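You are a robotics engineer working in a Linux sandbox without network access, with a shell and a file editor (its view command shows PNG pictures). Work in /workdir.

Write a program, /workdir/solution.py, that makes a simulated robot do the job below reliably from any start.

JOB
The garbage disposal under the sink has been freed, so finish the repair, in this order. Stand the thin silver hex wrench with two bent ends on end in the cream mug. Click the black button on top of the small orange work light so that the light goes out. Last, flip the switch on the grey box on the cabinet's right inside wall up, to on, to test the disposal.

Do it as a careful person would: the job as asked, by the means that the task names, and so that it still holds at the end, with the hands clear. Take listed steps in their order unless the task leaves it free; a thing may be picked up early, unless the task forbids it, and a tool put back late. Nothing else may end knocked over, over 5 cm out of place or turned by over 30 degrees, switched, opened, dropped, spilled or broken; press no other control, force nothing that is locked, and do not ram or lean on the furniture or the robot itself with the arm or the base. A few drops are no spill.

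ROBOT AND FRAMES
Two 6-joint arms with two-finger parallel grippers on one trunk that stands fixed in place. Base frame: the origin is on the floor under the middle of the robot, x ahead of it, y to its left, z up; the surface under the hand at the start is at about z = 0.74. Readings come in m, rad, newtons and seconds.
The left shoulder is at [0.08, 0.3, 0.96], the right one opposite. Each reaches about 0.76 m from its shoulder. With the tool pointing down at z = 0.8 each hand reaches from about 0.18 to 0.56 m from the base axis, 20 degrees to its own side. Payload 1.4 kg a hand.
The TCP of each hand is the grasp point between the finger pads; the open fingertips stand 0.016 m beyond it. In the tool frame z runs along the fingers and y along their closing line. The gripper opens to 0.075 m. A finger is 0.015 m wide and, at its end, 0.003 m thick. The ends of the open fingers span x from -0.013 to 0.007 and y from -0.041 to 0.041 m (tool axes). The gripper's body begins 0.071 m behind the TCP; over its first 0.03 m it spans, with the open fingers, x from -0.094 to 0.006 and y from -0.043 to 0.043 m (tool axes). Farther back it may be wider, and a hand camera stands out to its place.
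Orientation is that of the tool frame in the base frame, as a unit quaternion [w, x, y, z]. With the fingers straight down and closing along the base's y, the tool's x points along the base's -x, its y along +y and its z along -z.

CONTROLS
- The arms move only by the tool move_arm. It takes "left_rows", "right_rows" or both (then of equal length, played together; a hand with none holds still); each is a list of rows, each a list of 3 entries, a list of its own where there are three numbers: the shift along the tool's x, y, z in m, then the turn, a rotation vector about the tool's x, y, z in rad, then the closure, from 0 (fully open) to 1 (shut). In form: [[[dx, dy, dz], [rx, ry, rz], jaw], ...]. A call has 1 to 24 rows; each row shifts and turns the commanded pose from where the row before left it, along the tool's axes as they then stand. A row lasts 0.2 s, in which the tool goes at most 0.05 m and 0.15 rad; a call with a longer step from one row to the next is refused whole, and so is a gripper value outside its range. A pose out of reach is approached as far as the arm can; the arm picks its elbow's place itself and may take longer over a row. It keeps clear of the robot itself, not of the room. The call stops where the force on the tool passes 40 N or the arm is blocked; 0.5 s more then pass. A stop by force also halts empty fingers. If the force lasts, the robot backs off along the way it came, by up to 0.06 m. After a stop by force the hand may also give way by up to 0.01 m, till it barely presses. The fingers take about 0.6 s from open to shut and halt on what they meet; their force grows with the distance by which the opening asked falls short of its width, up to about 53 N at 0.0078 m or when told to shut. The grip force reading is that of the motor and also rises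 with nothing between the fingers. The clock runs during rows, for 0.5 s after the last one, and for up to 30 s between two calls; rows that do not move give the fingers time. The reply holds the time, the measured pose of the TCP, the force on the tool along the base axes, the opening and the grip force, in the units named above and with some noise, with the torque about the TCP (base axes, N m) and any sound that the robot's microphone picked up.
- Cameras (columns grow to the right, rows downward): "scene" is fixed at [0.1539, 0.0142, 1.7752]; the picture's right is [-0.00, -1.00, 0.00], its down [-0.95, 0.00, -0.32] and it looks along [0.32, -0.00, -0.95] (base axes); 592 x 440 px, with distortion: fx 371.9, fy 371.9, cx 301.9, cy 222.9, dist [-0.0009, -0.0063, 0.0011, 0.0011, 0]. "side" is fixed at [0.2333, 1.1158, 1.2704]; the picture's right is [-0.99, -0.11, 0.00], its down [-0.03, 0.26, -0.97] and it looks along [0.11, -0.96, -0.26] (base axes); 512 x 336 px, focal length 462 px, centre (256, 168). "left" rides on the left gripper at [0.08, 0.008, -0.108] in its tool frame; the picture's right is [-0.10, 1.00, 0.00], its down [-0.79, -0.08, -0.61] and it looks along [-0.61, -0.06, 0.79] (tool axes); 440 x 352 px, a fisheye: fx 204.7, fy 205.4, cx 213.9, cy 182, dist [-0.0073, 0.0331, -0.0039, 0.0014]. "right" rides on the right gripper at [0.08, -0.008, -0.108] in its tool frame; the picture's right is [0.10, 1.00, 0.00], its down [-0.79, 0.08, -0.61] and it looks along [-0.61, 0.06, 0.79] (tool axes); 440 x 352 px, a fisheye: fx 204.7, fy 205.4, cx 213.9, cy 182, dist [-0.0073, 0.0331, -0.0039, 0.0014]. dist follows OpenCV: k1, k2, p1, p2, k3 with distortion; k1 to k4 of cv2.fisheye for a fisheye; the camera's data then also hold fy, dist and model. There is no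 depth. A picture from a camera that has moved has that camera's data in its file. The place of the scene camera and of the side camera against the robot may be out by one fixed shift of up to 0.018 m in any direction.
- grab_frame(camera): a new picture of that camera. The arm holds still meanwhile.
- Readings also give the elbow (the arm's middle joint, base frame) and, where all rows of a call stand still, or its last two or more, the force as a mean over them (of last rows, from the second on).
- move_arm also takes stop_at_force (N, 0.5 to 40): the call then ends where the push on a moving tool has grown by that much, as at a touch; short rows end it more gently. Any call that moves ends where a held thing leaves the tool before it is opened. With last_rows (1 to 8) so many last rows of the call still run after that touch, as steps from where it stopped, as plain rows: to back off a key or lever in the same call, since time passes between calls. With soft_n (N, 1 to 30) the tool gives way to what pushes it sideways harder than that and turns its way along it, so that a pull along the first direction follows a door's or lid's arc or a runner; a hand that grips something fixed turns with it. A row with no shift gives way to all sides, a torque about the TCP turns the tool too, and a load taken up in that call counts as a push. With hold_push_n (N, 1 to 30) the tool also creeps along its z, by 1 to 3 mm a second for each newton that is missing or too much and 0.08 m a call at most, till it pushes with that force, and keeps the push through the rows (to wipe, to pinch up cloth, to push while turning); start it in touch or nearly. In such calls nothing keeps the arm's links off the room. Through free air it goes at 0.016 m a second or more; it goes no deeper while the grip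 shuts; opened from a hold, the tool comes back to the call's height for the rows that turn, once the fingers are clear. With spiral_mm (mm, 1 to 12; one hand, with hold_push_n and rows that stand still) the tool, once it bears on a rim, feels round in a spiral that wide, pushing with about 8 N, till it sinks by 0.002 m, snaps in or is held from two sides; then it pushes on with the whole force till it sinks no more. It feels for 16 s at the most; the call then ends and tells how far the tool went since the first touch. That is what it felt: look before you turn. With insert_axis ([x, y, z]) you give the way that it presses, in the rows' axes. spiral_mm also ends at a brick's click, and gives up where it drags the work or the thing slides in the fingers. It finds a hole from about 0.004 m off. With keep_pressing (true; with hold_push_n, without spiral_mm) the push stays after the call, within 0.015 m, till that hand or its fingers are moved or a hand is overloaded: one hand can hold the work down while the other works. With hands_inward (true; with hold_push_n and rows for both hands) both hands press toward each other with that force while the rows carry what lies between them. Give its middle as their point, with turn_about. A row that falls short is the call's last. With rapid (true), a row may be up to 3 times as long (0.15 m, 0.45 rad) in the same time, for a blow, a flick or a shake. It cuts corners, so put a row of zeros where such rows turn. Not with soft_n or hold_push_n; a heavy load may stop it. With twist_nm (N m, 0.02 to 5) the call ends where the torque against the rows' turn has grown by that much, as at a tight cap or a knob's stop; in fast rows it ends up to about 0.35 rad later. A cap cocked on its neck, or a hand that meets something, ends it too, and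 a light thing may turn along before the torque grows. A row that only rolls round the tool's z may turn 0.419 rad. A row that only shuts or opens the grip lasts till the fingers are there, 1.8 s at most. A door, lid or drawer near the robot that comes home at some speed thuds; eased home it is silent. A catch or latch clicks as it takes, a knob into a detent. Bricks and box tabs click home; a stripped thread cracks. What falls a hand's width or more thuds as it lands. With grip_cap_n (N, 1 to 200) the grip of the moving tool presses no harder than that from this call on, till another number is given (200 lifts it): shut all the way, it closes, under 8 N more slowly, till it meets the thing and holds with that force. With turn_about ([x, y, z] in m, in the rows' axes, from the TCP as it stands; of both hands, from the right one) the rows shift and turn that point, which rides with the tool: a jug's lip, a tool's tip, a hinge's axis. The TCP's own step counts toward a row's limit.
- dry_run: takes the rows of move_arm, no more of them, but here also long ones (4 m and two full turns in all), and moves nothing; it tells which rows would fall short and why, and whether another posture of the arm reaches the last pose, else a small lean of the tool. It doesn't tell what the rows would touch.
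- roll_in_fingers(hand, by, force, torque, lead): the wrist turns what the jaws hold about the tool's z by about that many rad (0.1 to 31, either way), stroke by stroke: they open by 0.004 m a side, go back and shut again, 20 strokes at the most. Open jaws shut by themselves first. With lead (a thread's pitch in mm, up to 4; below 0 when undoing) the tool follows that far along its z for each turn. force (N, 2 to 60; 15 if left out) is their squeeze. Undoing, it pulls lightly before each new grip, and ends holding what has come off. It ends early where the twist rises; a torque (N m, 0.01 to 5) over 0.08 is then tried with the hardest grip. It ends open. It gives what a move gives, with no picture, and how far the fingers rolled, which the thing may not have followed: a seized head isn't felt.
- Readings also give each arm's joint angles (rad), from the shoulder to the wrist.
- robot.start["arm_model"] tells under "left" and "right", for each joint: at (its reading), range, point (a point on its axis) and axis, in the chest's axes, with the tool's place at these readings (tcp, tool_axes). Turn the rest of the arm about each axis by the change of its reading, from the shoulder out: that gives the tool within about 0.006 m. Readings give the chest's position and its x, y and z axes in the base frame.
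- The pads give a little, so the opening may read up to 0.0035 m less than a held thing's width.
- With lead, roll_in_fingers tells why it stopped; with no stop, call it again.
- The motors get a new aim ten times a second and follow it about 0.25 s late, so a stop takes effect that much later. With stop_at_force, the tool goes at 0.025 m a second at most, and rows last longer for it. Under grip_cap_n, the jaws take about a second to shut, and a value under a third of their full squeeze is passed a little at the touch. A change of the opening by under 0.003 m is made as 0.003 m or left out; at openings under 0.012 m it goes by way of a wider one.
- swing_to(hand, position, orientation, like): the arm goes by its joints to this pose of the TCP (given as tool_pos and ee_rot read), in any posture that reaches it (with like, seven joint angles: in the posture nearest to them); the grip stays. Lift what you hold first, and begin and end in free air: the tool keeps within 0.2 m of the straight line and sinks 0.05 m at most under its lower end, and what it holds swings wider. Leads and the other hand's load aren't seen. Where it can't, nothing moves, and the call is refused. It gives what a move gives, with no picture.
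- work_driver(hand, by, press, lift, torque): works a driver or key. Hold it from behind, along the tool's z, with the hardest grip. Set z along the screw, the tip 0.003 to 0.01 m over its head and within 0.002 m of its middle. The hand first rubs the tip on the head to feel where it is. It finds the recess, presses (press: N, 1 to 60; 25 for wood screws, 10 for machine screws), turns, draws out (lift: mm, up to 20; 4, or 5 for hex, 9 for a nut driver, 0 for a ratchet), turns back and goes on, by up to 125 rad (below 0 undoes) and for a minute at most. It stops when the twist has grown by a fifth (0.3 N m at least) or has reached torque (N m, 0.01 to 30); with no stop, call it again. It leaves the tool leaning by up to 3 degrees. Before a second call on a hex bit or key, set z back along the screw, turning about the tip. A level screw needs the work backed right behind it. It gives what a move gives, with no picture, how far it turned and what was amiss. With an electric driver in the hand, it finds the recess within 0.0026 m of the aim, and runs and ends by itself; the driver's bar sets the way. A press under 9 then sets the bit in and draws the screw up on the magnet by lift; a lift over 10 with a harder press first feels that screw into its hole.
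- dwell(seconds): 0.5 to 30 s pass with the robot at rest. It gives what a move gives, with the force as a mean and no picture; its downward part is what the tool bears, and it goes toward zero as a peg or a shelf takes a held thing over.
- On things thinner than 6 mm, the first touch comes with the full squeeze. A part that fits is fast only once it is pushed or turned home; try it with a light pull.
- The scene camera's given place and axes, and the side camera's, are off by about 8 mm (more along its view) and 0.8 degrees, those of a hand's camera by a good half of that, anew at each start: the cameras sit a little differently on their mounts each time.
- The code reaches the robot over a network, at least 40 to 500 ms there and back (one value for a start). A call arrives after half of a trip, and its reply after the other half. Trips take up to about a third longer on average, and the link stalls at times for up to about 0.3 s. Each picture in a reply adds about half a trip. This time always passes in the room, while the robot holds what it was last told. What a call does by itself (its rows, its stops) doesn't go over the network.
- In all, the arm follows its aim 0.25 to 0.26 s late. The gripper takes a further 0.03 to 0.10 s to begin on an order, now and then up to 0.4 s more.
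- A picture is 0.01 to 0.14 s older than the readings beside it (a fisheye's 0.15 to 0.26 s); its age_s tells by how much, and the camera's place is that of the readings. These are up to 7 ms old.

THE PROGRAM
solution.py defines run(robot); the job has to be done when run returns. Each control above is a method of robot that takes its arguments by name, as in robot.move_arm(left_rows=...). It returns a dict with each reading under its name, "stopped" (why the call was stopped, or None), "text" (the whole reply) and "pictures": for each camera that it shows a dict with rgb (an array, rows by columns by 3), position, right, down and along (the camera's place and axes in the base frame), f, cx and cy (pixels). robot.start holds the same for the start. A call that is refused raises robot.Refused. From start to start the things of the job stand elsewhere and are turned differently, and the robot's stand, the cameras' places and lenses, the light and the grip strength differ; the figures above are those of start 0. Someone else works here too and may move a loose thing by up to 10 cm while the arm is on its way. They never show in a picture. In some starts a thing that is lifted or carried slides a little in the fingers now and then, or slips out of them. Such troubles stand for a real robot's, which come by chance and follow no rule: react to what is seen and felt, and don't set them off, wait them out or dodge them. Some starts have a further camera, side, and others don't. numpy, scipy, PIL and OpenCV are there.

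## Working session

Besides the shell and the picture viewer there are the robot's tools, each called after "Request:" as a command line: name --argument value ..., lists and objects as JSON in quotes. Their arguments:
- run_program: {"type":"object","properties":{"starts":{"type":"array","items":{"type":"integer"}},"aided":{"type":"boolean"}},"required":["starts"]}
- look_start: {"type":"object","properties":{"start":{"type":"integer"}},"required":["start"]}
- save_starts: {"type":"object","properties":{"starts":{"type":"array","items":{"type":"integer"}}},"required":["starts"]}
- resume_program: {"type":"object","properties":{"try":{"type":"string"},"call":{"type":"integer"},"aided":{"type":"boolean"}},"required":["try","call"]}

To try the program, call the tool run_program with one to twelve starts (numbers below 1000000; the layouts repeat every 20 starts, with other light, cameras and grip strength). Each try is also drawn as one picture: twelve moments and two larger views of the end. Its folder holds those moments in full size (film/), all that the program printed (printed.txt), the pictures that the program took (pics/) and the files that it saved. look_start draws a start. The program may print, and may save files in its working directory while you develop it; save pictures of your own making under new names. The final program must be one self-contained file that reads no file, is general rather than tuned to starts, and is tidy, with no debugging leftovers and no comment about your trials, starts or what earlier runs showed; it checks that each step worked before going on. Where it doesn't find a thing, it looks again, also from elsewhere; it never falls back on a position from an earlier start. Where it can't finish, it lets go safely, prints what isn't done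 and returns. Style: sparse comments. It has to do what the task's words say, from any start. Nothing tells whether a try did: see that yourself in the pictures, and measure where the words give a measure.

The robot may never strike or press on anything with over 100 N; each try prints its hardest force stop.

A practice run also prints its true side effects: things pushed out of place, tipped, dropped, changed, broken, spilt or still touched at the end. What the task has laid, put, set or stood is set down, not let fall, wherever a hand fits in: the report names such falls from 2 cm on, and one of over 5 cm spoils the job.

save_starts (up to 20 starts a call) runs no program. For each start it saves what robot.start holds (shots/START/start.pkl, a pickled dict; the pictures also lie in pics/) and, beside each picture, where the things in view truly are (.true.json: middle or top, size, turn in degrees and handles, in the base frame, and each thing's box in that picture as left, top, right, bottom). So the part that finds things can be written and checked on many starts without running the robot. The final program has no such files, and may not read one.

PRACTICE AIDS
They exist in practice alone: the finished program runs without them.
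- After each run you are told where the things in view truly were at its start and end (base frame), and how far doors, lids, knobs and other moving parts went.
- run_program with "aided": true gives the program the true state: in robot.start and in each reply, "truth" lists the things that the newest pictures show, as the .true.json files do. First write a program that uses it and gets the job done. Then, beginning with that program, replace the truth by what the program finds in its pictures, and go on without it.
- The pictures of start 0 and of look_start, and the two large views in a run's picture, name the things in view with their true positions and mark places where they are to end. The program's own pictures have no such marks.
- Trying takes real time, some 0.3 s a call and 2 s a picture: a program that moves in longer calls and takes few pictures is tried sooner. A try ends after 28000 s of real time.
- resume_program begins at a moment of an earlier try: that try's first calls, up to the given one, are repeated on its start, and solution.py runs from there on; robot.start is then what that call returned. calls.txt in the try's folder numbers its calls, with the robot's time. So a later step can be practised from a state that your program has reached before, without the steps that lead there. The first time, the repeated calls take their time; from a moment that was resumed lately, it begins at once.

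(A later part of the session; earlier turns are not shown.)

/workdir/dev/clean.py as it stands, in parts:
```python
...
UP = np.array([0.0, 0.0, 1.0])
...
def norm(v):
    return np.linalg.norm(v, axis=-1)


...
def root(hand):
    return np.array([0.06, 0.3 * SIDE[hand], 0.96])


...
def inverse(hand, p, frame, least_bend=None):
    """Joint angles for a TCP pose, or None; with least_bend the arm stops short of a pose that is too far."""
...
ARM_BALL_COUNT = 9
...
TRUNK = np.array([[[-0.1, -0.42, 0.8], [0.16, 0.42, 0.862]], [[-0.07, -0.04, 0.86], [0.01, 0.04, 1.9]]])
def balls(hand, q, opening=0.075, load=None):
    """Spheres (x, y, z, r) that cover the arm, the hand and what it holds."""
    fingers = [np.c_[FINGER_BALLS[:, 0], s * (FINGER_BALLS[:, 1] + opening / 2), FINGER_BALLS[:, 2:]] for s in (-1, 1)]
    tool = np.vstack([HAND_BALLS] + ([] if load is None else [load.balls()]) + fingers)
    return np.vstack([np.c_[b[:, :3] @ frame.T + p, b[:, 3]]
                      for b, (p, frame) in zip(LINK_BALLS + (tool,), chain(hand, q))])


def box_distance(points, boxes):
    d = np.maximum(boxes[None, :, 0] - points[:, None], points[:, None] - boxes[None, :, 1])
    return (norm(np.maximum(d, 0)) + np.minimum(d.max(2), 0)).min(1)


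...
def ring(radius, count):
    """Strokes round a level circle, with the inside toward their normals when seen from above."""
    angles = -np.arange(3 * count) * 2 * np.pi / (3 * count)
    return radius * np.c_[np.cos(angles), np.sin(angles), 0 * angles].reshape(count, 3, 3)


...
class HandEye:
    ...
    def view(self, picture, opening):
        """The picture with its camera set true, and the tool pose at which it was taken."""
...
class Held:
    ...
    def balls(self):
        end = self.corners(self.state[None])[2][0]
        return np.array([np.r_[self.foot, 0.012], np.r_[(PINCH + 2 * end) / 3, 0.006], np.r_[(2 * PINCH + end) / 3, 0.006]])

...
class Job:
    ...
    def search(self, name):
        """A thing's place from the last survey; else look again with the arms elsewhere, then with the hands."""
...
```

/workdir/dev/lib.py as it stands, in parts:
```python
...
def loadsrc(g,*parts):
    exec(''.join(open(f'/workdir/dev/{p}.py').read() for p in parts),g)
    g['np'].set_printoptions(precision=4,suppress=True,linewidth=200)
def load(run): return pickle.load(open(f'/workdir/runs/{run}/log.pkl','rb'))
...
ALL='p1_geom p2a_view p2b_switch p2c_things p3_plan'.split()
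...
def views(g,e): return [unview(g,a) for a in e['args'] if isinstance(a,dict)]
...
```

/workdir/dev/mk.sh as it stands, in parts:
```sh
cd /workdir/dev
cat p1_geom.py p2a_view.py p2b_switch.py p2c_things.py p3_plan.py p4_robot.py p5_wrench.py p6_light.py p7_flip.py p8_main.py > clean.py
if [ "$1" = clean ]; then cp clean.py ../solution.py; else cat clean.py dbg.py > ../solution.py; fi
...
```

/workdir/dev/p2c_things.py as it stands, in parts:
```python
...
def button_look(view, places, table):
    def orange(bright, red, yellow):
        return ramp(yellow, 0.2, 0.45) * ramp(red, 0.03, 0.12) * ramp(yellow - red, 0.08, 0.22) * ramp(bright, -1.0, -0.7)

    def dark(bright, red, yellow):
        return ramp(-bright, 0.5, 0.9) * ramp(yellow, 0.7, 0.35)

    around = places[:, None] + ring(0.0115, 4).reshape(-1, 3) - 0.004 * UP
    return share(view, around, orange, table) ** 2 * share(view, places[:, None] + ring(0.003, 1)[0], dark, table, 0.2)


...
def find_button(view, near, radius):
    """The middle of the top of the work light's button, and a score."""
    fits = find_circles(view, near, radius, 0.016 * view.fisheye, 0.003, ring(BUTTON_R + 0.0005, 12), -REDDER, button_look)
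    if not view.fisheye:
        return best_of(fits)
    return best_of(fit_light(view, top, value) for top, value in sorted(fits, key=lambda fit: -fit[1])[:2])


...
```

View /workdir/pics/o.png

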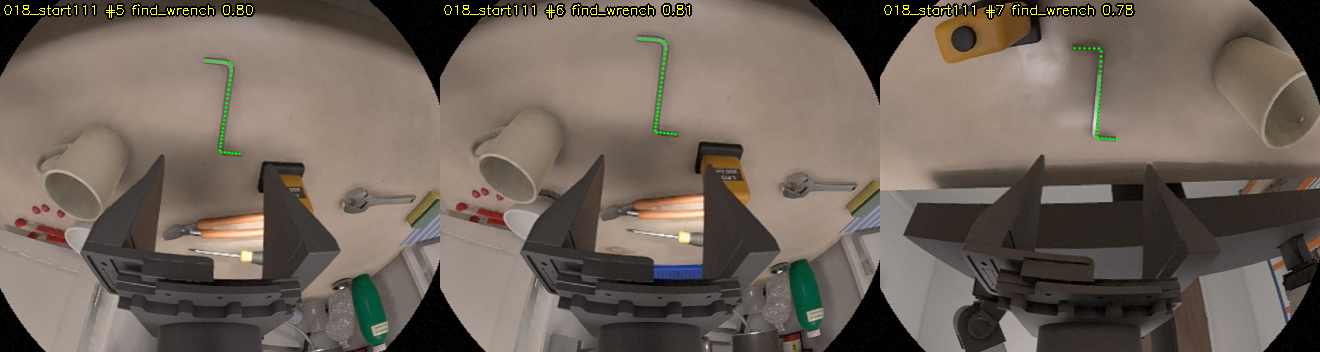

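```bash
cd /workdir/dev; export OMP_NUM_THREADS=1 OPENBLAS_NUM_THREADS=1; cat > t_dry.py <<'E'
from lib import *
import re,collections
G=globals();loadsrc(G,*ALL)
np.set_printoptions(precision=3,suppress=True,linewidth=200)
D=pickle.load(open('/workdir/runs/023_start118/dry.pkl','rb'))
why=collections.Counter();B=[];OK=[]
for op,ps,t in D:
    m=re.search(r'\(row (\d+): (.*?); short by ([\d.]+) m and ([\d.]+) rad',t)
    k=len(ps)
    if m:
        k=int(m[1]);why[m[2][:40]]+=1
        if k>6 and 'meet' in m[2]:
            p=ps[k][0]+[float(m[3]),0,0];B.append((op,p,ps[k][1],m[2],float(m[3]),float(m[4])))
    else: why['ok']+=1
    OK+=[(op,)+ps[i] for i in range(6,k)]
print(why)
def parts(op,p,f):
    q=inverse('right',p,f,0.05)
    if q is None: return None
    s=balls('right',q,op);o=s[ARM_BALL_COUNT:]
    d=box_distance(o[:,:3],TRUNK)-o[:,3]
    own=np.vstack([s[:4],np.r_[root('right')-0.06*UP,0.05]])
    e=(norm(o[:,None,:3]-own[None,:,:3])-own[None,:,3]).min(1)-o[:,3]
    return d.min(),d.argmin(),e.min(),e.argmin(),o[d.argmin()]
if __name__=='__main__':
  for op,p,f,w,s,r in B:
    x=parts(op,p,f)
    if x: print(op,p,w[19:],s,r,'trunk %.3f #%d own %.3f #%d'%x[:4],x[4])
E
python t_dry.py > o.txt; head -1 o.txt; tail -n +2 o.txt | sort -k1,1 | awk 'NR%3==0' | cut -c1-150
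```

```text
Counter({"the arm would meet the robot's body": 269, 'ok': 39, 'joint 6 at its end (1 is at the shoulder': 22, 'joint 4 at its end (1 is at the shoulder': 6, 'joint 4, 6 at its end (1 is at the shoul': 3, 'joint 3 at its end (1 is at the shoulder': 1})
0.03 [ 0.154 -0.106  0.876] the robot's body 0.014 0.0 trunk 0.020 #14 own 0.105 #2 [ 0.152 -0.125  0.893  0.011]
0.03 [ 0.158 -0.224  0.887] the robot's body 0.018 0.0 trunk 0.028 #18 own -0.010 #13 [ 0.155 -0.203  0.901  0.011]
0.03 [ 0.173 -0.196  0.764] the robot's body 0.013 0.0 trunk 0.007 #19 own 0.024 #13 [ 0.184 -0.171  0.804  0.017]
0.03 [ 0.175 -0.14   0.859] the robot's body 0.015 0.0 trunk 0.015 #14 own 0.091 #13 [ 0.183 -0.159  0.873  0.011]
0.03 [ 0.178 -0.177  0.833] the robot's body 0.018 0.0 trunk 0.013 #18 own 0.048 #13 [ 0.184 -0.156  0.847  0.011]
0.03 [ 0.18  -0.067  0.815] the robot's body 0.02 0.0 trunk 0.007 #15 own 0.138 #0 [ 0.184 -0.091  0.857  0.017]
0.03 [ 0.18  -0.342  0.842] the robot's body 0.02 0.0 trunk 0.006 #18 own 0.018 #13 [ 0.177 -0.322  0.858  0.011]
0.03 [ 0.183 -0.043  0.873] the robot's body 0.023 0.0 trunk 0.016 #18 own 0.122 #13 [ 0.163 -0.039  0.889  0.011]
0.03 [ 0.184 -0.247  0.82 ] the robot's body 0.004 0.0 trunk 0.008 #15 own 0.040 #13 [ 0.185 -0.272  0.861  0.017]
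0.03 [ 0.186 -0.163  0.829] the robot's body 0.006 0.0 trunk 0.007 #19 own 0.021 #13 [ 0.183 -0.138  0.87   0.017]
0.03 [ 0.192 -0.247  0.84 ] the robot's body 0.012 0.0 trunk 0.002 #18 own 0.035 #3 [ 0.173 -0.243  0.858  0.011]
0.03 [ 0.194 -0.106  0.781] the robot's body 0.014 0.0 trunk 0.007 #2 own 0.104 #0 [ 0.185 -0.137  0.867  0.019]
0.03 [ 0.196 -0.168  0.831] the robot's body 0.016 0.0 trunk 0.001 #19 own 0.072 #13 [ 0.174 -0.158  0.873  0.017]
0.03 [ 0.197 -0.195  0.83 ] the robot's body 0.017 0.0 trunk 0.003 #19 own 0.035 #13 [ 0.176 -0.191  0.874  0.017]
0.03 [ 0.197 -0.358  0.791] the robot's body 0.017 0.0 trunk 0.014 #2 own -0.009 #13 [ 0.187 -0.383  0.88   0.019]
0.03 [ 0.204 -0.221  0.796] the robot's body 0.004 0.0 trunk 0.013 #13 own -0.013 #13 [ 0.117 -0.291  0.896  0.021]
0.03 [ 0.205 -0.079  0.812] the robot's body 0.005 0.0 trunk 0.007 #13 own 0.081 #13 [ 0.102 -0.155  0.89   0.021]
0.03 [ 0.207 -0.204  0.788] the robot's body 0.007 0.0 trunk 0.005 #3 own 0.064 #13 [ 0.18  -0.209  0.876  0.019]
0.03 [ 0.209 -0.305  0.809] the robot's body 0.009 0.0 trunk 0.010 #15 own 0.056 #2 [ 0.187 -0.32   0.849  0.017]
0.03 [ 0.21  -0.085  0.878] the robot's body 0.01 0.0 trunk -0.011 #13 own 0.011 #0 [ 0.17  -0.227  0.854  0.021]
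0.03 [ 0.211 -0.291  0.83 ] the robot's body 0.011 0.0 trunk 0.035 #15 own 0.011 #13 [ 0.211 -0.315  0.872  0.017]
0.03 [ 0.22  -0.031  0.763] the robot's body 0.02 0.0 trunk 0.005 #7 own 0.151 #0 [0.183 0.021 0.864 0.019]
0.03 [ 0.226 -0.039  0.778] the robot's body 0.006 0.0 trunk 0.003 #7 own 0.159 #13 [0.182 0.051 0.843 0.019]
0.03 [ 0.236 -0.302  0.797] the robot's body 0.016 0.0 trunk 0.003 #7 own 0.065 #0 [ 0.182 -0.222  0.866  0.019]
0.03 [ 0.237 -0.335  0.803] the robot's body 0.017 0.0 trunk 0.005 #13 own -0.002 #13 [ 0.114 -0.341  0.888  0.021]
0.03 [ 0.245 -0.305  0.893] the robot's body 0.005 0.0 trunk -0.009 #13 own 0.011 #9 [ 0.11  -0.366  0.874  0.021]
0.03 [ 0.249 -0.305  0.876] the robot's body 0.009 0.0 trunk 0.079 #14 own 0.006 #13 [ 0.245 -0.324  0.893  0.011]
0.03 [ 0.254 -0.397  0.9  ] the robot's body 0.014 0.0 trunk -0.004 #13 own 0.010 #13 [ 0.111 -0.36   0.879  0.021]
0.03 [ 0.262 -0.217  0.746] the robot's body 0.022 0.0 trunk 0.007 #13 own 0.093 #0 [ 0.188 -0.102  0.805  0.021]
0.03 [ 0.266 -0.382  0.971] the robot's body 0.006 0.0 trunk 0.051 #13 own 0.005 #13 [ 0.124 -0.352  0.934  0.021]
0.03 [ 0.274 -0.031  0.795] the robot's body 0.014 0.0 trunk 0.004 #7 own 0.162 #0 [ 0.182 -0.007  0.867  0.019]
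0.03 [ 0.283 -0.292  0.884] the robot's body 0.023 0.0 trunk 0.006 #13 own 0.071 #9 [ 0.187 -0.189  0.833  0.021]
0.03 [ 0.288 -0.265  0.941] the robot's body 0.008 0.0 trunk 0.060 #13 own 0.002 #13 [ 0.139 -0.275  0.943  0.021]
0.03 [ 0.3   -0.008  0.829] the robot's body 0.02 0.0 trunk -0.015 #13 own 0.162 #0 [0.159 0.021 0.868 0.021]
0.03 [ 0.316 -0.214  0.748] the robot's body 0.016 0.0 trunk -0.004 #13 own 0.067 #0 [ 0.177 -0.214  0.802  0.021]
0.03 [ 0.324 -0.156  0.838] the robot's body 0.004 0.0 trunk -0.004 #13 own 0.046 #0 [ 0.177 -0.144  0.816  0.021]
0.03 [0.184 0.071 0.85 ] the robot's body 0.004 0.0 trunk 0.003 #14 own 0.170 #0 [0.174 0.053 0.865 0.011]
0.03 [0.19  0.047 0.838] the robot's body 0.01 0.0 trunk 0.001 #19 own 0.082 #0 [0.178 0.008 0.864 0.017]
0.03 [0.2   0.002 0.801] the robot's body 0.02 0.0 trunk 0.014 #19 own 0.158 #0 [0.191 0.021 0.844 0.017]
0.03 [0.215 0.091 0.761] the robot's body 0.015 0.0 trunk -0.011 #13 own 0.170 #0 [ 0.17  -0.029  0.838  0.021]
0.03 [0.25  0.098 0.767] the robot's body 0.01 0.0 trunk -0.014 #13 own 0.194 #0 [0.164 0.029 0.868 0.021]
0.03 [0.294 0.06  0.778] the robot's body 0.014 0.0 trunk -0.007 #13 own 0.155 #0 [ 0.174 -0.02   0.816  0.021]
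0.03 [0.307 0.12  0.884] the robot's body 0.007 0.0 trunk -0.005 #13 own 0.153 #0 [0.176 0.068 0.834 0.021]
0.075 [ 0.133 -0.108  0.875] the robot's body 0.013 0.0 trunk 0.019 #14 own 0.093 #15 [ 0.133 -0.149  0.892  0.011]
0.075 [ 0.164 -0.382  0.978] the robot's body 0.004 0.0 trunk 0.098 #13 own 0.009 #13 [ 0.12  -0.239  0.981  0.021]
0.075 [ 0.175 -0.333  0.757] the robot's body 0.015 0.0 trunk 0.008 #13 own -0.002 #13 [ 0.11  -0.347  0.891  0.021]
0.075 [ 0.18  -0.113  0.833] the robot's body 0.02 0.0 trunk 0.004 #19 own 0.098 #13 [ 0.174 -0.07   0.877  0.017]
0.075 [ 0.184 -0.222  0.842] the robot's body 0.004 0.0 trunk 0.012 #18 own 0.018 #13 [ 0.183 -0.179  0.855  0.011]
0.075 [ 0.19  -0.333  0.89 ] the robot's body 0.01 0.0 trunk 0.034 #18 own 0.017 #19 [ 0.151 -0.318  0.907  0.011]
0.075 [ 0.195 -0.161  0.863] the robot's body 0.015 0.0 trunk 0.010 #18 own 0.027 #13 [ 0.172 -0.126  0.879  0.011]
0.075 [ 0.197 -0.099  0.882] the robot's body 0.017 0.0 trunk 0.003 #13 own 0.048 #0 [ 0.068 -0.175  0.886  0.021]
0.075 [ 0.198 -0.1    0.84 ] the robot's body 0.018 0.0 trunk 0.004 #18 own 0.071 #13 [ 0.175 -0.065  0.856  0.011]
0.075 [ 0.198 -0.378  0.858] the robot's body 0.018 0.0 trunk 0.010 #18 own 0.064 #19 [ 0.179 -0.339  0.872  0.011]
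0.075 [ 0.2   -0.364  0.874] the robot's body 0.02 0.0 trunk 0.022 #14 own 0.005 #13 [ 0.176 -0.399  0.89   0.011]
0.075 [ 0.204 -0.38   0.871] the robot's body 0.004 0.0 trunk 0.016 #14 own 0.008 #13 [ 0.169 -0.402  0.888  0.011]
0.075 [ 0.205 -0.354  0.874] the robot's body 0.005 0.0 trunk 0.017 #18 own 0.022 #7 [ 0.163 -0.356  0.889  0.011]
0.075 [ 0.206 -0.24   0.867] the robot's body 0.006 0.0 trunk 0.009 #14 own 0.044 #15 [ 0.167 -0.256  0.881  0.011]
0.075 [ 0.207 -0.008  0.855] the robot's body 0.007 0.0 trunk 0.002 #18 own 0.113 #13 [0.168 0.007 0.872 0.011]
0.075 [ 0.207 -0.172  0.859] the robot's body 0.007 0.0 trunk 0.003 #18 own 0.042 #13 [ 0.166 -0.166  0.875  0.011]
0.075 [ 0.209 -0.136  0.861] the robot's body 0.009 0.0 trunk 0.001 #18 own 0.013 #0 [ 0.167 -0.147  0.871  0.011]
0.075 [ 0.21  -0.354  0.847] the robot's body 0.01 0.0 trunk -0.000 #18 own 0.049 #19 [ 0.171 -0.34   0.863  0.011]
0.075 [ 0.212 -0.052  0.792] the robot's body 0.012 0.0 trunk 0.014 #19 own 0.125 #13 [ 0.191 -0.011  0.832  0.017]
0.075 [ 0.213 -0.278  0.854] the robot's body 0.013 0.0 trunk 0.003 #18 own 0.042 #19 [ 0.172 -0.288  0.869  0.011]
0.075 [ 0.214 -0.342  0.837] the robot's body 0.014 0.0 trunk 0.001 #18 own 0.048 #7 [ 0.172 -0.342  0.854  0.011]
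0.075 [ 0.215 -0.109  0.846] the robot's body 0.015 0.0 trunk 0.002 #18 own 0.123 #13 [ 0.173 -0.111  0.862  0.011]
0.075 [ 0.219 -0.091  0.838] the robot's body 0.019 0.0 trunk 0.012 #19 own 0.141 #0 [ 0.181 -0.114  0.881  0.017]
0.075 [ 0.225 -0.231  0.803] the robot's body 0.005 0.0 trunk 0.011 #19 own 0.063 #13 [ 0.188 -0.204  0.845  0.017]
0.075 [ 0.229 -0.055  0.837] the robot's body 0.009 0.0 trunk 0.006 #19 own 0.044 #0 [ 0.181 -0.072  0.871  0.017]
0.075 [ 0.23  -0.318  0.759] the robot's body 0.01 0.0 trunk 0.009 #19 own 0.076 #0 [ 0.186 -0.326  0.801  0.017]
0.075 [ 0.232 -0.142  0.796] the robot's body 0.012 0.0 trunk 0.011 #19 own 0.071 #0 [ 0.188 -0.148  0.838  0.017]
0.075 [ 0.235 -0.096  0.837] the robot's body 0.015 0.0 trunk 0.004 #21 own 0.154 #0 [ 0.148 -0.043  0.877  0.011]
0.075 [ 0.241 -0.004  0.827] the robot's body 0.021 0.0 trunk 0.013 #19 own 0.048 #0 [ 0.19  -0.023  0.857  0.017]
0.075 [ 0.245 -0.359  0.749] the robot's body 0.005 0.0 trunk 0.021 #16 own 0.097 #0 [ 0.193 -0.404  0.789  0.014]
0.075 [ 0.253 -0.2    0.855] the robot's body 0.013 0.0 trunk -0.010 #13 own 0.028 #0 [ 0.171 -0.325  0.859  0.021]
0.075 [ 0.265 -0.326  0.937] the robot's body 0.005 0.0 trunk 0.040 #13 own 0.002 #13 [ 0.117 -0.345  0.923  0.021]
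0.075 [ 0.27  -0.292  0.87 ] the robot's body 0.01 0.0 trunk 0.023 #13 own -0.003 #13 [ 0.125 -0.281  0.906  0.021]
0.075 [ 0.279 -0.01   0.794] the robot's body 0.019 0.0 trunk 0.014 #21 own 0.172 #0 [0.185 0.015 0.846 0.011]
0.075 [ 0.294 -0.034  0.779] the robot's body 0.014 0.0 trunk -0.006 #13 own 0.140 #0 [ 0.175 -0.096  0.844  0.021]
0.075 [ 0.312 -0.153  0.79 ] the robot's body 0.012 0.0 trunk -0.005 #13 own 0.095 #0 [ 0.176 -0.177  0.846  0.021]
0.075 [ 0.32  -0.191  0.812] the robot's body 0.02 0.0 trunk -0.005 #13 own 0.076 #0 [ 0.176 -0.18   0.85   0.021]
0.075 [0.155 0.087 0.962] the robot's body 0.015 0.0 trunk -0.029 #0 own 0.172 #0 [0.025 0.03  1.135 0.044]
0.075 [0.205 0.07  0.8  ] the robot's body 0.005 0.0 trunk 0.014 #19 own 0.182 #0 [0.191 0.112 0.844 0.017]
0.075 [0.214 0.08  0.788] the robot's body 0.014 0.0 trunk 0.007 #13 own 0.185 #0 [0.123 0.141 0.89  0.021]
0.075 [0.222 0.093 0.816] the robot's body 0.022 0.0 trunk 0.001 #19 own 0.194 #0 [0.178 0.096 0.86  0.017]
0.075 [0.234 0.083 0.758] the robot's body 0.014 0.0 trunk 0.013 #19 own 0.163 #0 [0.19  0.085 0.801 0.017]
0.075 [0.245 0.06  0.827] the robot's body 0.005 0.0 trunk -0.004 #13 own 0.094 #0 [ 0.177 -0.071  0.808  0.021]
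0.075 [0.262 0.031 0.746] the robot's body 0.022 0.0 trunk -0.007 #13 own 0.168 #0 [ 0.174 -0.048  0.838  0.021]
0.075 [0.269 0.074 0.867] the robot's body 0.009 0.0 trunk -0.007 #13 own 0.112 #0 [ 0.174 -0.037  0.838  0.021]
0.075 [0.31  0.    0.785] the robot's body 0.01 0.0 trunk -0.005 #13 own 0.165 #0 [0.176 0.007 0.852 0.021]
```

```bash
cd /workdir/dev; export OMP_NUM_THREADS=1 OPENBLAS_NUM_THREADS=1; python sh.py -b 018_start118:57,62,67,72,5,56
```

```text
(no output)
```

View /workdir/pics/o.png

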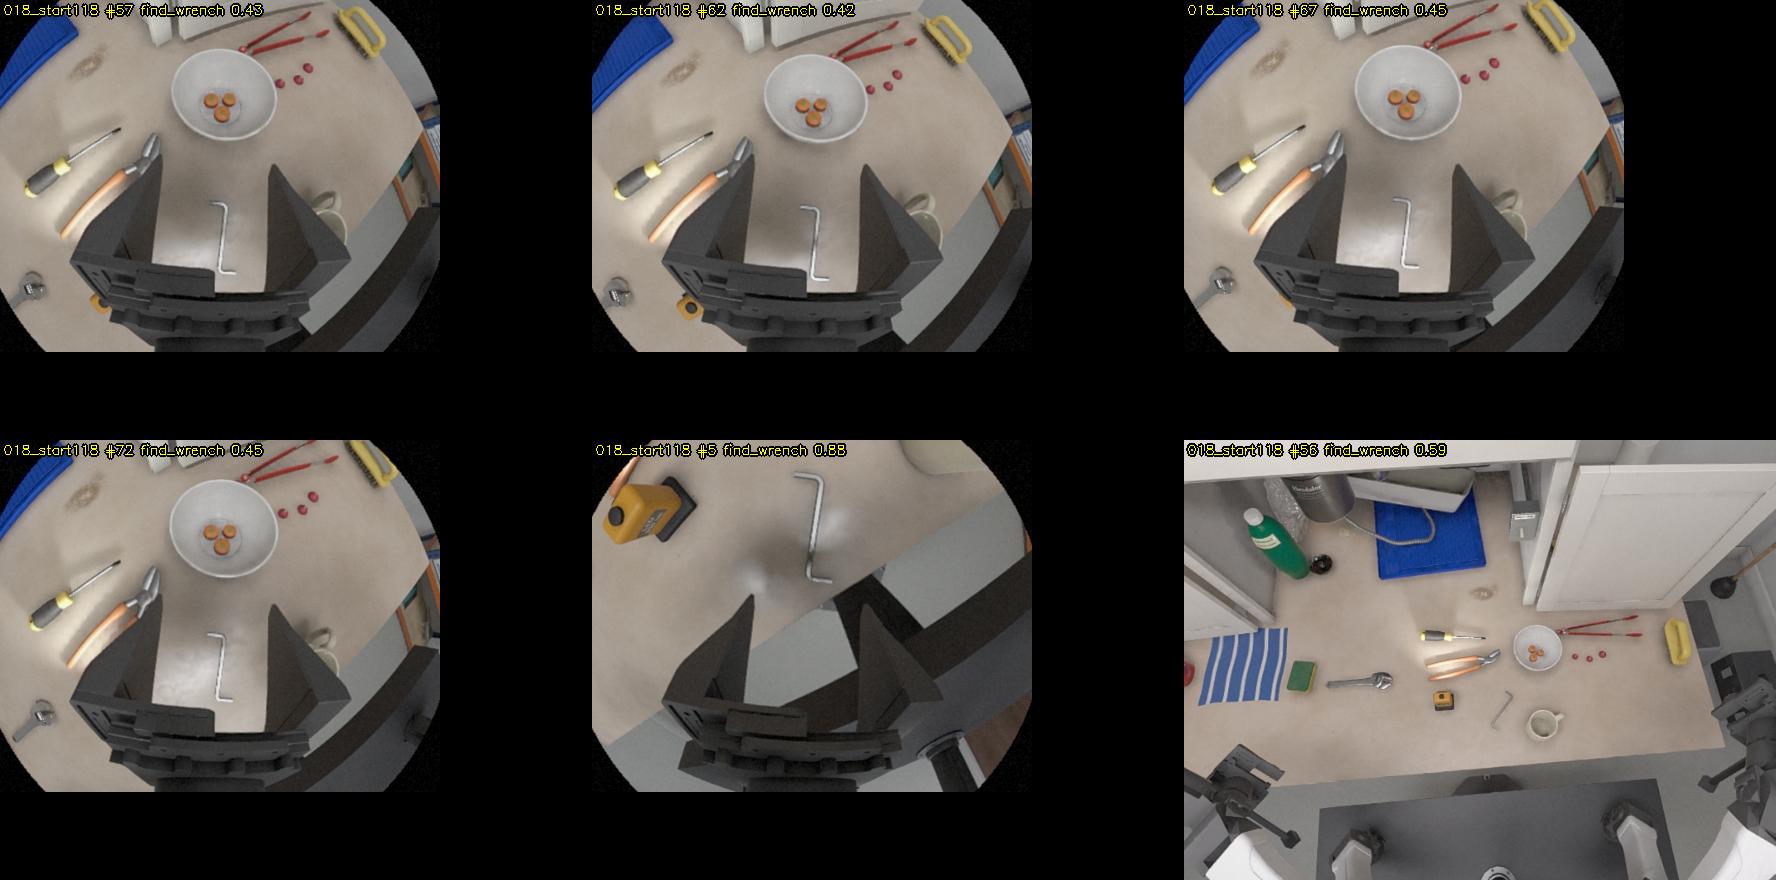

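```bash
cd /workdir/dev; export OMP_NUM_THREADS=1 OPENBLAS_NUM_THREADS=1; cat util.py | head -30; cat > t1.py <<'E'
from lib import *
for s in range(20):
    T=json.load(open(glob.glob(f'/workdir/shots/{s}/pics/*scene.true.json')[0]))
    T={t['name']:t for t in (T['things'] if isinstance(T,dict) else T)}
    print(s,*['%s %s %s'%(n[:6],T[n]['centre'][:2],T[n].get('yaw')) for n in ('offset hex wrench','mug','work light','scrap bowl') if n in T],T['disposal switch']['pivot'][:2])
E
python t1.py; grep -h "hand" ../runs/01[0-8]*/dbg.txt | grep -E "find_(wrench|mug|button)" | python -c "
import sys,re
for l in sys.stdin:
    m=re.search(r'(find_\w+) hand ([\d.]+) at \S+ off (-?\d+),(-?\d+)',l)
    if m and float(m[2])>0.5 and (int(m[3])**2+int(m[4])**2)>35**2: print(l.rstrip())"
```

```text
import pickle,json,glob,os
from kin import *;from cam import *
from scipy.optimize import least_squares
np.set_printoptions(precision=4,suppress=True,linewidth=200)
def shot(i):
    s=pickle.load(open(f'/workdir/shots/{i}/start.pkl','rb'));T={}
    for c in s['pictures']: T[c]=json.load(open(f'/workdir/shots/{i}/pics/000_{c}.true.json'))['things']
    s['T']=T;s['t']={t['name']:t for c in T for t in T[c]};return s
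def cab(s):
    t=s['t']['disposal switch'];a=np.arctan2(-t['axis'][0],t['axis'][1]);return np.array(t['pivot']),rz(a)
def wire(im,cam,lo,hi,R,p,col,sc):
    import itertools
    C=np.array(list(itertools.product(*zip(lo,hi))))
    for i in range(8):
        for b in (1,2,4):
            if not i&b:
                P=np.linspace(C[i],C[i|b],30)@R.T+p
                ok=((P-cam.p)@cam.R[:,2])>0.02
                if ok.sum()>1: cv2.polylines(im,[np.int32(((cam.pix(P[ok])+0.5)*sc-0.5)*16)],False,col,1,cv2.LINE_AA,4)
def big(cam,sc,g=0.7): return cv2.resize(np.uint8(255*(cam.rgb/255.)**g),None,fx=sc,fy=sc,interpolation=cv2.INTER_CUBIC)
def save(n,im): cv2.imwrite('/workdir/pics/'+n+'.png',np.ascontiguousarray(im[...,::-1]))
def tile(ims,n):
    h=max(i.shape[0] for i in ims);w=max(i.shape[1] for i in ims);W=np.zeros((h*((len(ims)+n-1)//n),w*n,3),np.uint8)
    for k,i in enumerate(ims): W[k//n*h:k//n*h+i.shape[0],k%n*w:k%n*w+i.shape[1]]=i
    return W
def truecam(s,c):
    cam=Cam(s['pictures'][c]);X=[];U=[];H,W=cam.rgb.shape[:2]
    for t in s['T'][c]:
        b=t.get('box',[0,0,0,0])
        if t['name'] in('radish end','carrot end','work light button','disposal switch','work light') and b[0]>0 and b[1]>0 and b[2]<W and b[3]<H:
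0 offset [0.297, 0.125] -40.0 mug [0.327, -0.141] 176.0 work l [0.378, 0.25] -90.0 scrap  [0.513, -0.05] -90.0 [0.73, -0.039]
1 offset [0.497, -0.179] -143.0 mug [0.594, -0.28] -69.0 work l [0.387, 0.086] -45.0 scrap  [0.695, -0.03] -45.0 [0.827, 0.206]
2 offset [0.38, -0.022] -166.0 mug [0.364, -0.269] 165.0 work l [0.418, 0.2] -90.0 scrap  [0.553, -0.1] -90.0 [0.78, -0.089]
3 offset [0.343, 0.034] 96.0 mug [0.262, -0.186] 48.0 work l [0.385, 0.141] -90.0 scrap  [0.52, -0.159] -90.0 [0.78, -0.089]
4 offset [0.284, -0.027] -95.0 mug [0.58, -0.163] -60.0 work l [0.247, 0.177] -45.0 scrap  [0.555, 0.06] -45.0 [0.756, 0.276]
5 offset [0.345, 0.192] 52.0 mug [0.403, -0.083] 162.0 work l [0.435, 0.312] -90.0 scrap  [0.57, 0.012] -90.0 [0.83, 0.061]
6 offset [0.281, -0.033] 77.0 mug [0.254, -0.189] -166.0 work l [0.301, 0.2] -90.0 scrap  [0.436, -0.1] -90.0 [0.73, -0.089]
7 offset [0.362, 0.195] 152.0 mug [0.356, -0.116] 65.0 work l [0.385, 0.31] -90.0 scrap  [0.52, 0.01] -90.0 [0.78, -0.039]
8 offset [0.316, -0.013] -180.0 mug [0.364, -0.142] 63.0 work l [0.413, 0.2] -90.0 scrap  [0.548, -0.1] -90.0 [0.78, -0.089]
9 offset [0.324, -0.075] -46.0 mug [0.541, -0.272] 166.0 work l [0.313, 0.101] -45.0 scrap  [0.621, -0.016] -45.0 [0.827, 0.206]
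10 offset [0.563, -0.024] 47.0 mug [0.343, -0.088] -5.0 work l [0.673, 0.058] -135.0 scrap  [0.556, -0.25] -135.0 [0.771, -0.402]
11 offset [0.283, 0.12] 174.0 mug [0.326, -0.061] -113.0 work l [0.374, 0.2] -90.0 scrap  [0.509, -0.1] -90.0 [0.73, -0.089]
12 offset [0.293, 0.01] -141.0 mug [0.27, -0.146] -163.0 work l [0.385, 0.199] -90.0 scrap  [0.52, -0.101] -90.0 [0.78, -0.039]
13 offset [0.328, -0.045] -39.0 mug [0.377, -0.28] -65.0 work l [0.475, 0.15] -90.0 scrap  [0.61, -0.15] -90.0 [0.83, -0.139]
14 offset [0.373, -0.084] -83.0 mug [0.568, -0.211] 109.0 work l [0.37, 0.104] -45.0 scrap  [0.677, -0.013] -45.0 [0.827, 0.206]
15 offset [0.279, 0.23] -4.0 mug [0.281, -0.102] -58.0 work l [0.357, 0.35] -90.0 scrap  [0.492, 0.05] -90.0 [0.83, 0.061]
16 offset [0.51, 0.006] 150.0 mug [0.29, -0.175] -67.0 work l [0.611, 0.096] -135.0 scrap  [0.494, -0.211] -135.0 [0.771, -0.473]
17 offset [0.316, 0.095] 26.0 mug [0.276, -0.15] 132.0 work l [0.385, 0.242] -90.0 scrap  [0.52, -0.058] -90.0 [0.78, 0.011]
18 offset [0.31, 0.007] 137.0 mug [0.337, -0.181] -70.0 work l [0.435, 0.117] -90.0 scrap  [0.57, -0.183] -90.0 [0.83, -0.139]
19 offset [0.344, -0.074] -170.0 mug [0.549, -0.145] 87.0 work l [0.312, 0.162] -45.0 scrap  [0.619, 0.045] -45.0 [0.756, 0.276]
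 32.3 #5 find_wrench hand 0.85 at 332,-31,743 off -9,37,0 err 4,14,0 yaw 138 tw 1 2.3s
107.7 #17 find_mug hand 0.63 at 379,-253,840 off -7,37,5 err 10,10,5  1.9s
118.5 #18 find_button hand 0.59 at 607,96,822 off -37,-2,-5 err -4,0,-5  1.4s
 81.1 #9 find_mug hand 0.54 at 249,-191,851 off -29,23,16   1.4s
120.4 #23 find_button hand 0.82 at 391,191,827 off 37,18,0   1.5s
 34.9 #5 find_wrench hand 0.87 at 334,-31,743 off 20,33,0  yaw 135 tw 1 9.5s
 65.5 #9 find_mug hand 0.52 at 370,-248,834 off 15,33,-1   1.8s
197.2 #22 find_mug hand 0.52 at 341,-87,801 off 13,81,-36   0.7s
```

```bash
cd /workdir/dev; export OMP_NUM_THREADS=1 OPENBLAS_NUM_THREADS=1; grep -h MOVED ../runs/*/dbg.txt | head; grep -E "button|best_press|travel|reach" ../runs/018_start110/dbg.txt | sed -n '/best_press/,$p' | head -24 | cut -c1-130; python sh.py 018_start110:24,25,31,36,37,38
```

```text
129.5    MOVED offset hex wrench 11,8,0 yaw 131.0 128.0
176.9 -- best_press left z [ 0.659 -0.257 -0.707] 0.0s
185.5 -- travel left 657,68,920  23.8s
185.5 #24 find_button hand 0.60 at 681,47,833 off 15,-17,6   1.0s
189.7 -- reach left left -1,1,3  9.2s
189.7 #25 find_button hand 0.47 at 682,47,834 off 1,-1,7   1.1s
189.7 !! press_button the work light is not where it was
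197.8 -- travel left 227,472,1040  11.7s
197.8 #27 find_button 0.45 at 667,64,827 off    1.8s
197.8 -- best_press left z [ 0.659 -0.256 -0.707] 0.0s
206.5 -- travel left 657,68,919  16.8s
206.5 #30 find_button hand 0.58 at 682,47,834 off 16,-17,7   1.2s
215.7 -- reach left left 2,1,3  22.5s
215.7 #31 find_button hand 0.49 at 689,47,832 off 6,1,5   1.1s
215.7 !! press_button the work light is not where it was
223.8 -- travel left 227,472,1040  13.0s
223.8 #33 find_button 0.46 at 667,64,826 off    1.6s
223.8 -- best_press left z [ 0.659 -0.256 -0.707] 0.0s
232.1 -- travel left 657,68,919  21.0s
232.1 #36 find_button hand 0.59 at 685,46,843 off 19,-18,16   1.1s
239.6 -- reach left left -1,-1,3  22.0s
239.6 #37 find_button hand 0.54 at 681,50,836 off -4,5,9   1.0s
247.2 -- reach left left 0,1,-4  23.0s
249.4 -- press_button  81.6s
256.2 -- travel left 227,472,1040  12.6s
```

View /workdir/pics/o.png

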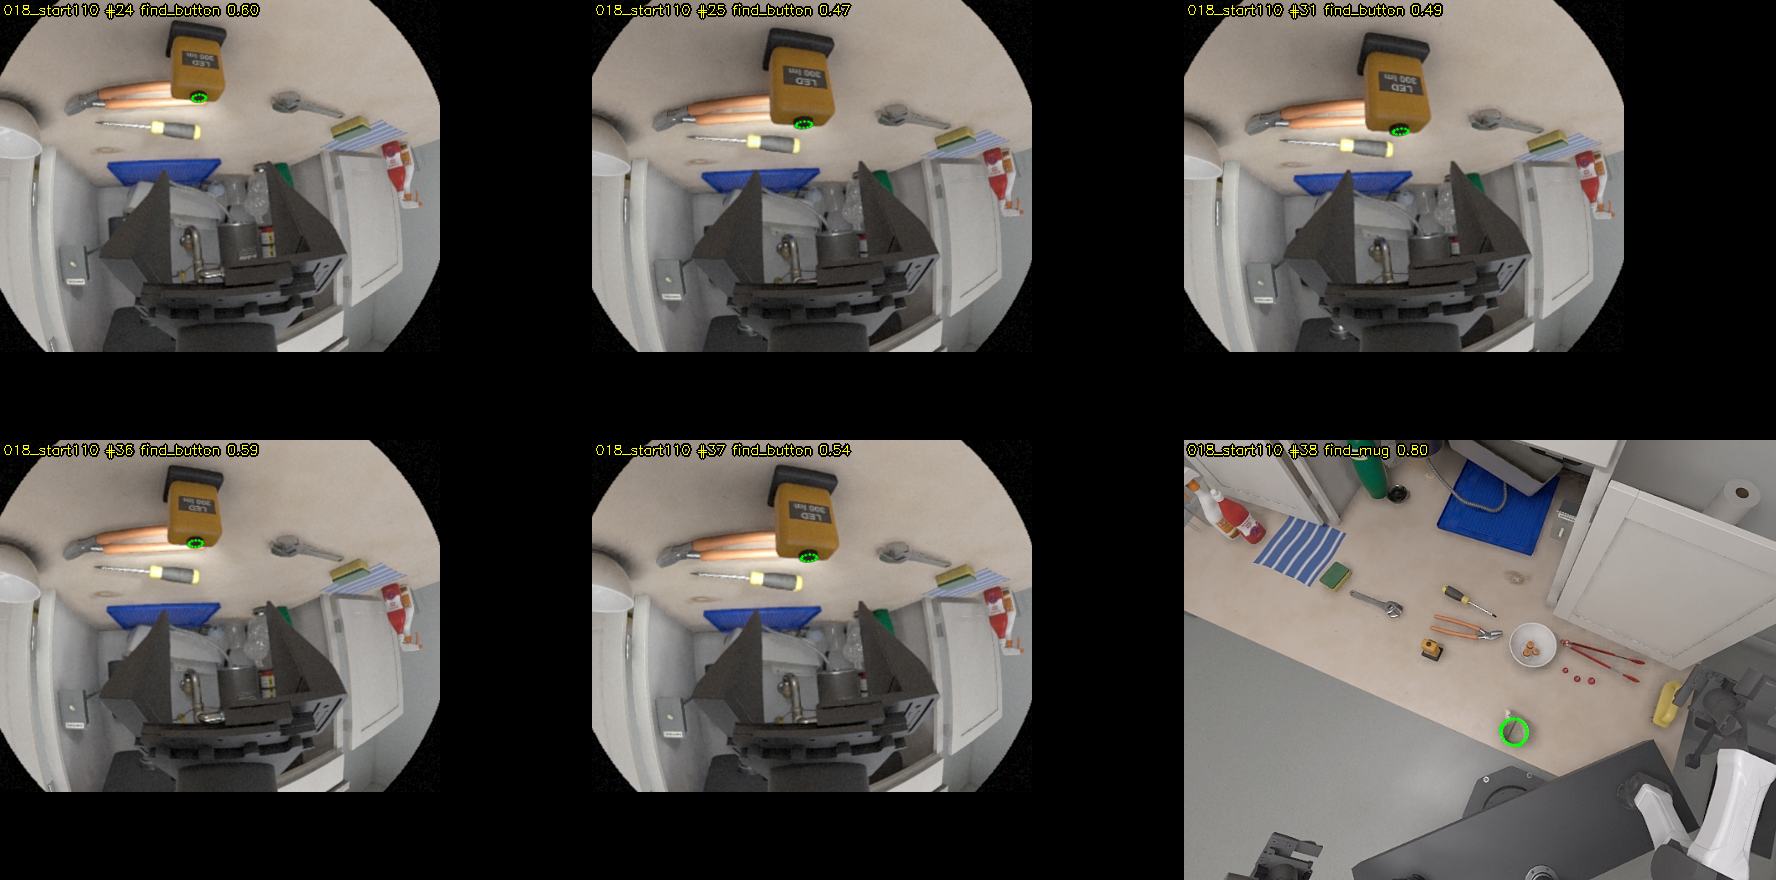

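```bash
cd /workdir/dev; export OMP_NUM_THREADS=1 OPENBLAS_NUM_THREADS=1; mkdir -p bak018; cp p*.py dbg.py bak018/; python - <<'E'
import re
def sub(f,a,b,n=1):
    s=open(f).read(); assert s.count(a)>=1,(f,a); open(f,'w').write(s.replace(a,b) if n==0 else s.replace(a,b,n))
sub('p2c_things.py',"""    around = places[:, None] + ring(0.0115, 4).reshape(-1, 3) - 0.004 * UP
""","""    circle, eye = ring(0.0115, 4).reshape(-1, 3), view.p - places.mean(0)
    around = places[:, None] + circle[circle @ eye > -0.008 * abs(eye[2])] - 0.004 * UP
""")
E
cat > t_btn.py <<'E'
from lib import *
G=globals();loadsrc(G,*ALL)
for run in sorted(glob.glob('/workdir/runs/018*')):
    L=load(os.path.basename(run));o=[];f=[]
    for i,e in enumerate(L):
        if e['name']=='find_button' and e['args'][0]['fisheye']:
            v=views(G,e)[0];p,s=find_button(v,*e['args'][1:]);o.append('%.2f>%.2f(%d)'%(e['out'][1],s,1000*norm(p-e['out'][0])))
            if len(f)<2:
                for d in ([0.16,0,0],[0.05,-0.16,0]): f.append('%.2f'%find_button(v,p+d,0.12)[1])
    print(run[-3:],*o,'false',*f,flush=True)
E
python t_btn.py
```

```text
103 0.83>0.83(0) 0.84>0.84(0) false 0.15 0.18
105 0.85>0.85(0) 0.83>0.83(0) false 0.23 0.18
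108 0.84>0.84(0) 0.86>0.86(0) false 0.15 0.21
109 0.84>0.84(0) 0.85>0.85(0) false 0.22 0.10
110 0.60>0.71(0) 0.47>0.63(0) 0.58>0.70(0) 0.49>0.61(6) 0.59>0.70(0) 0.54>0.66(0) false 0.08 0.10
111 false
112 0.82>0.82(0) 0.84>0.84(0) false 0.16 0.11
113 0.80>0.80(0) 0.76>0.82(0) false 0.15 0.14
114 0.84>0.84(0) 0.85>0.85(0) false 0.06 0.15
115 0.85>0.85(0) 0.82>0.82(0) false 0.19 0.19
118 false
119 0.86>0.86(0) 0.85>0.85(0) false 0.20 0.11
```

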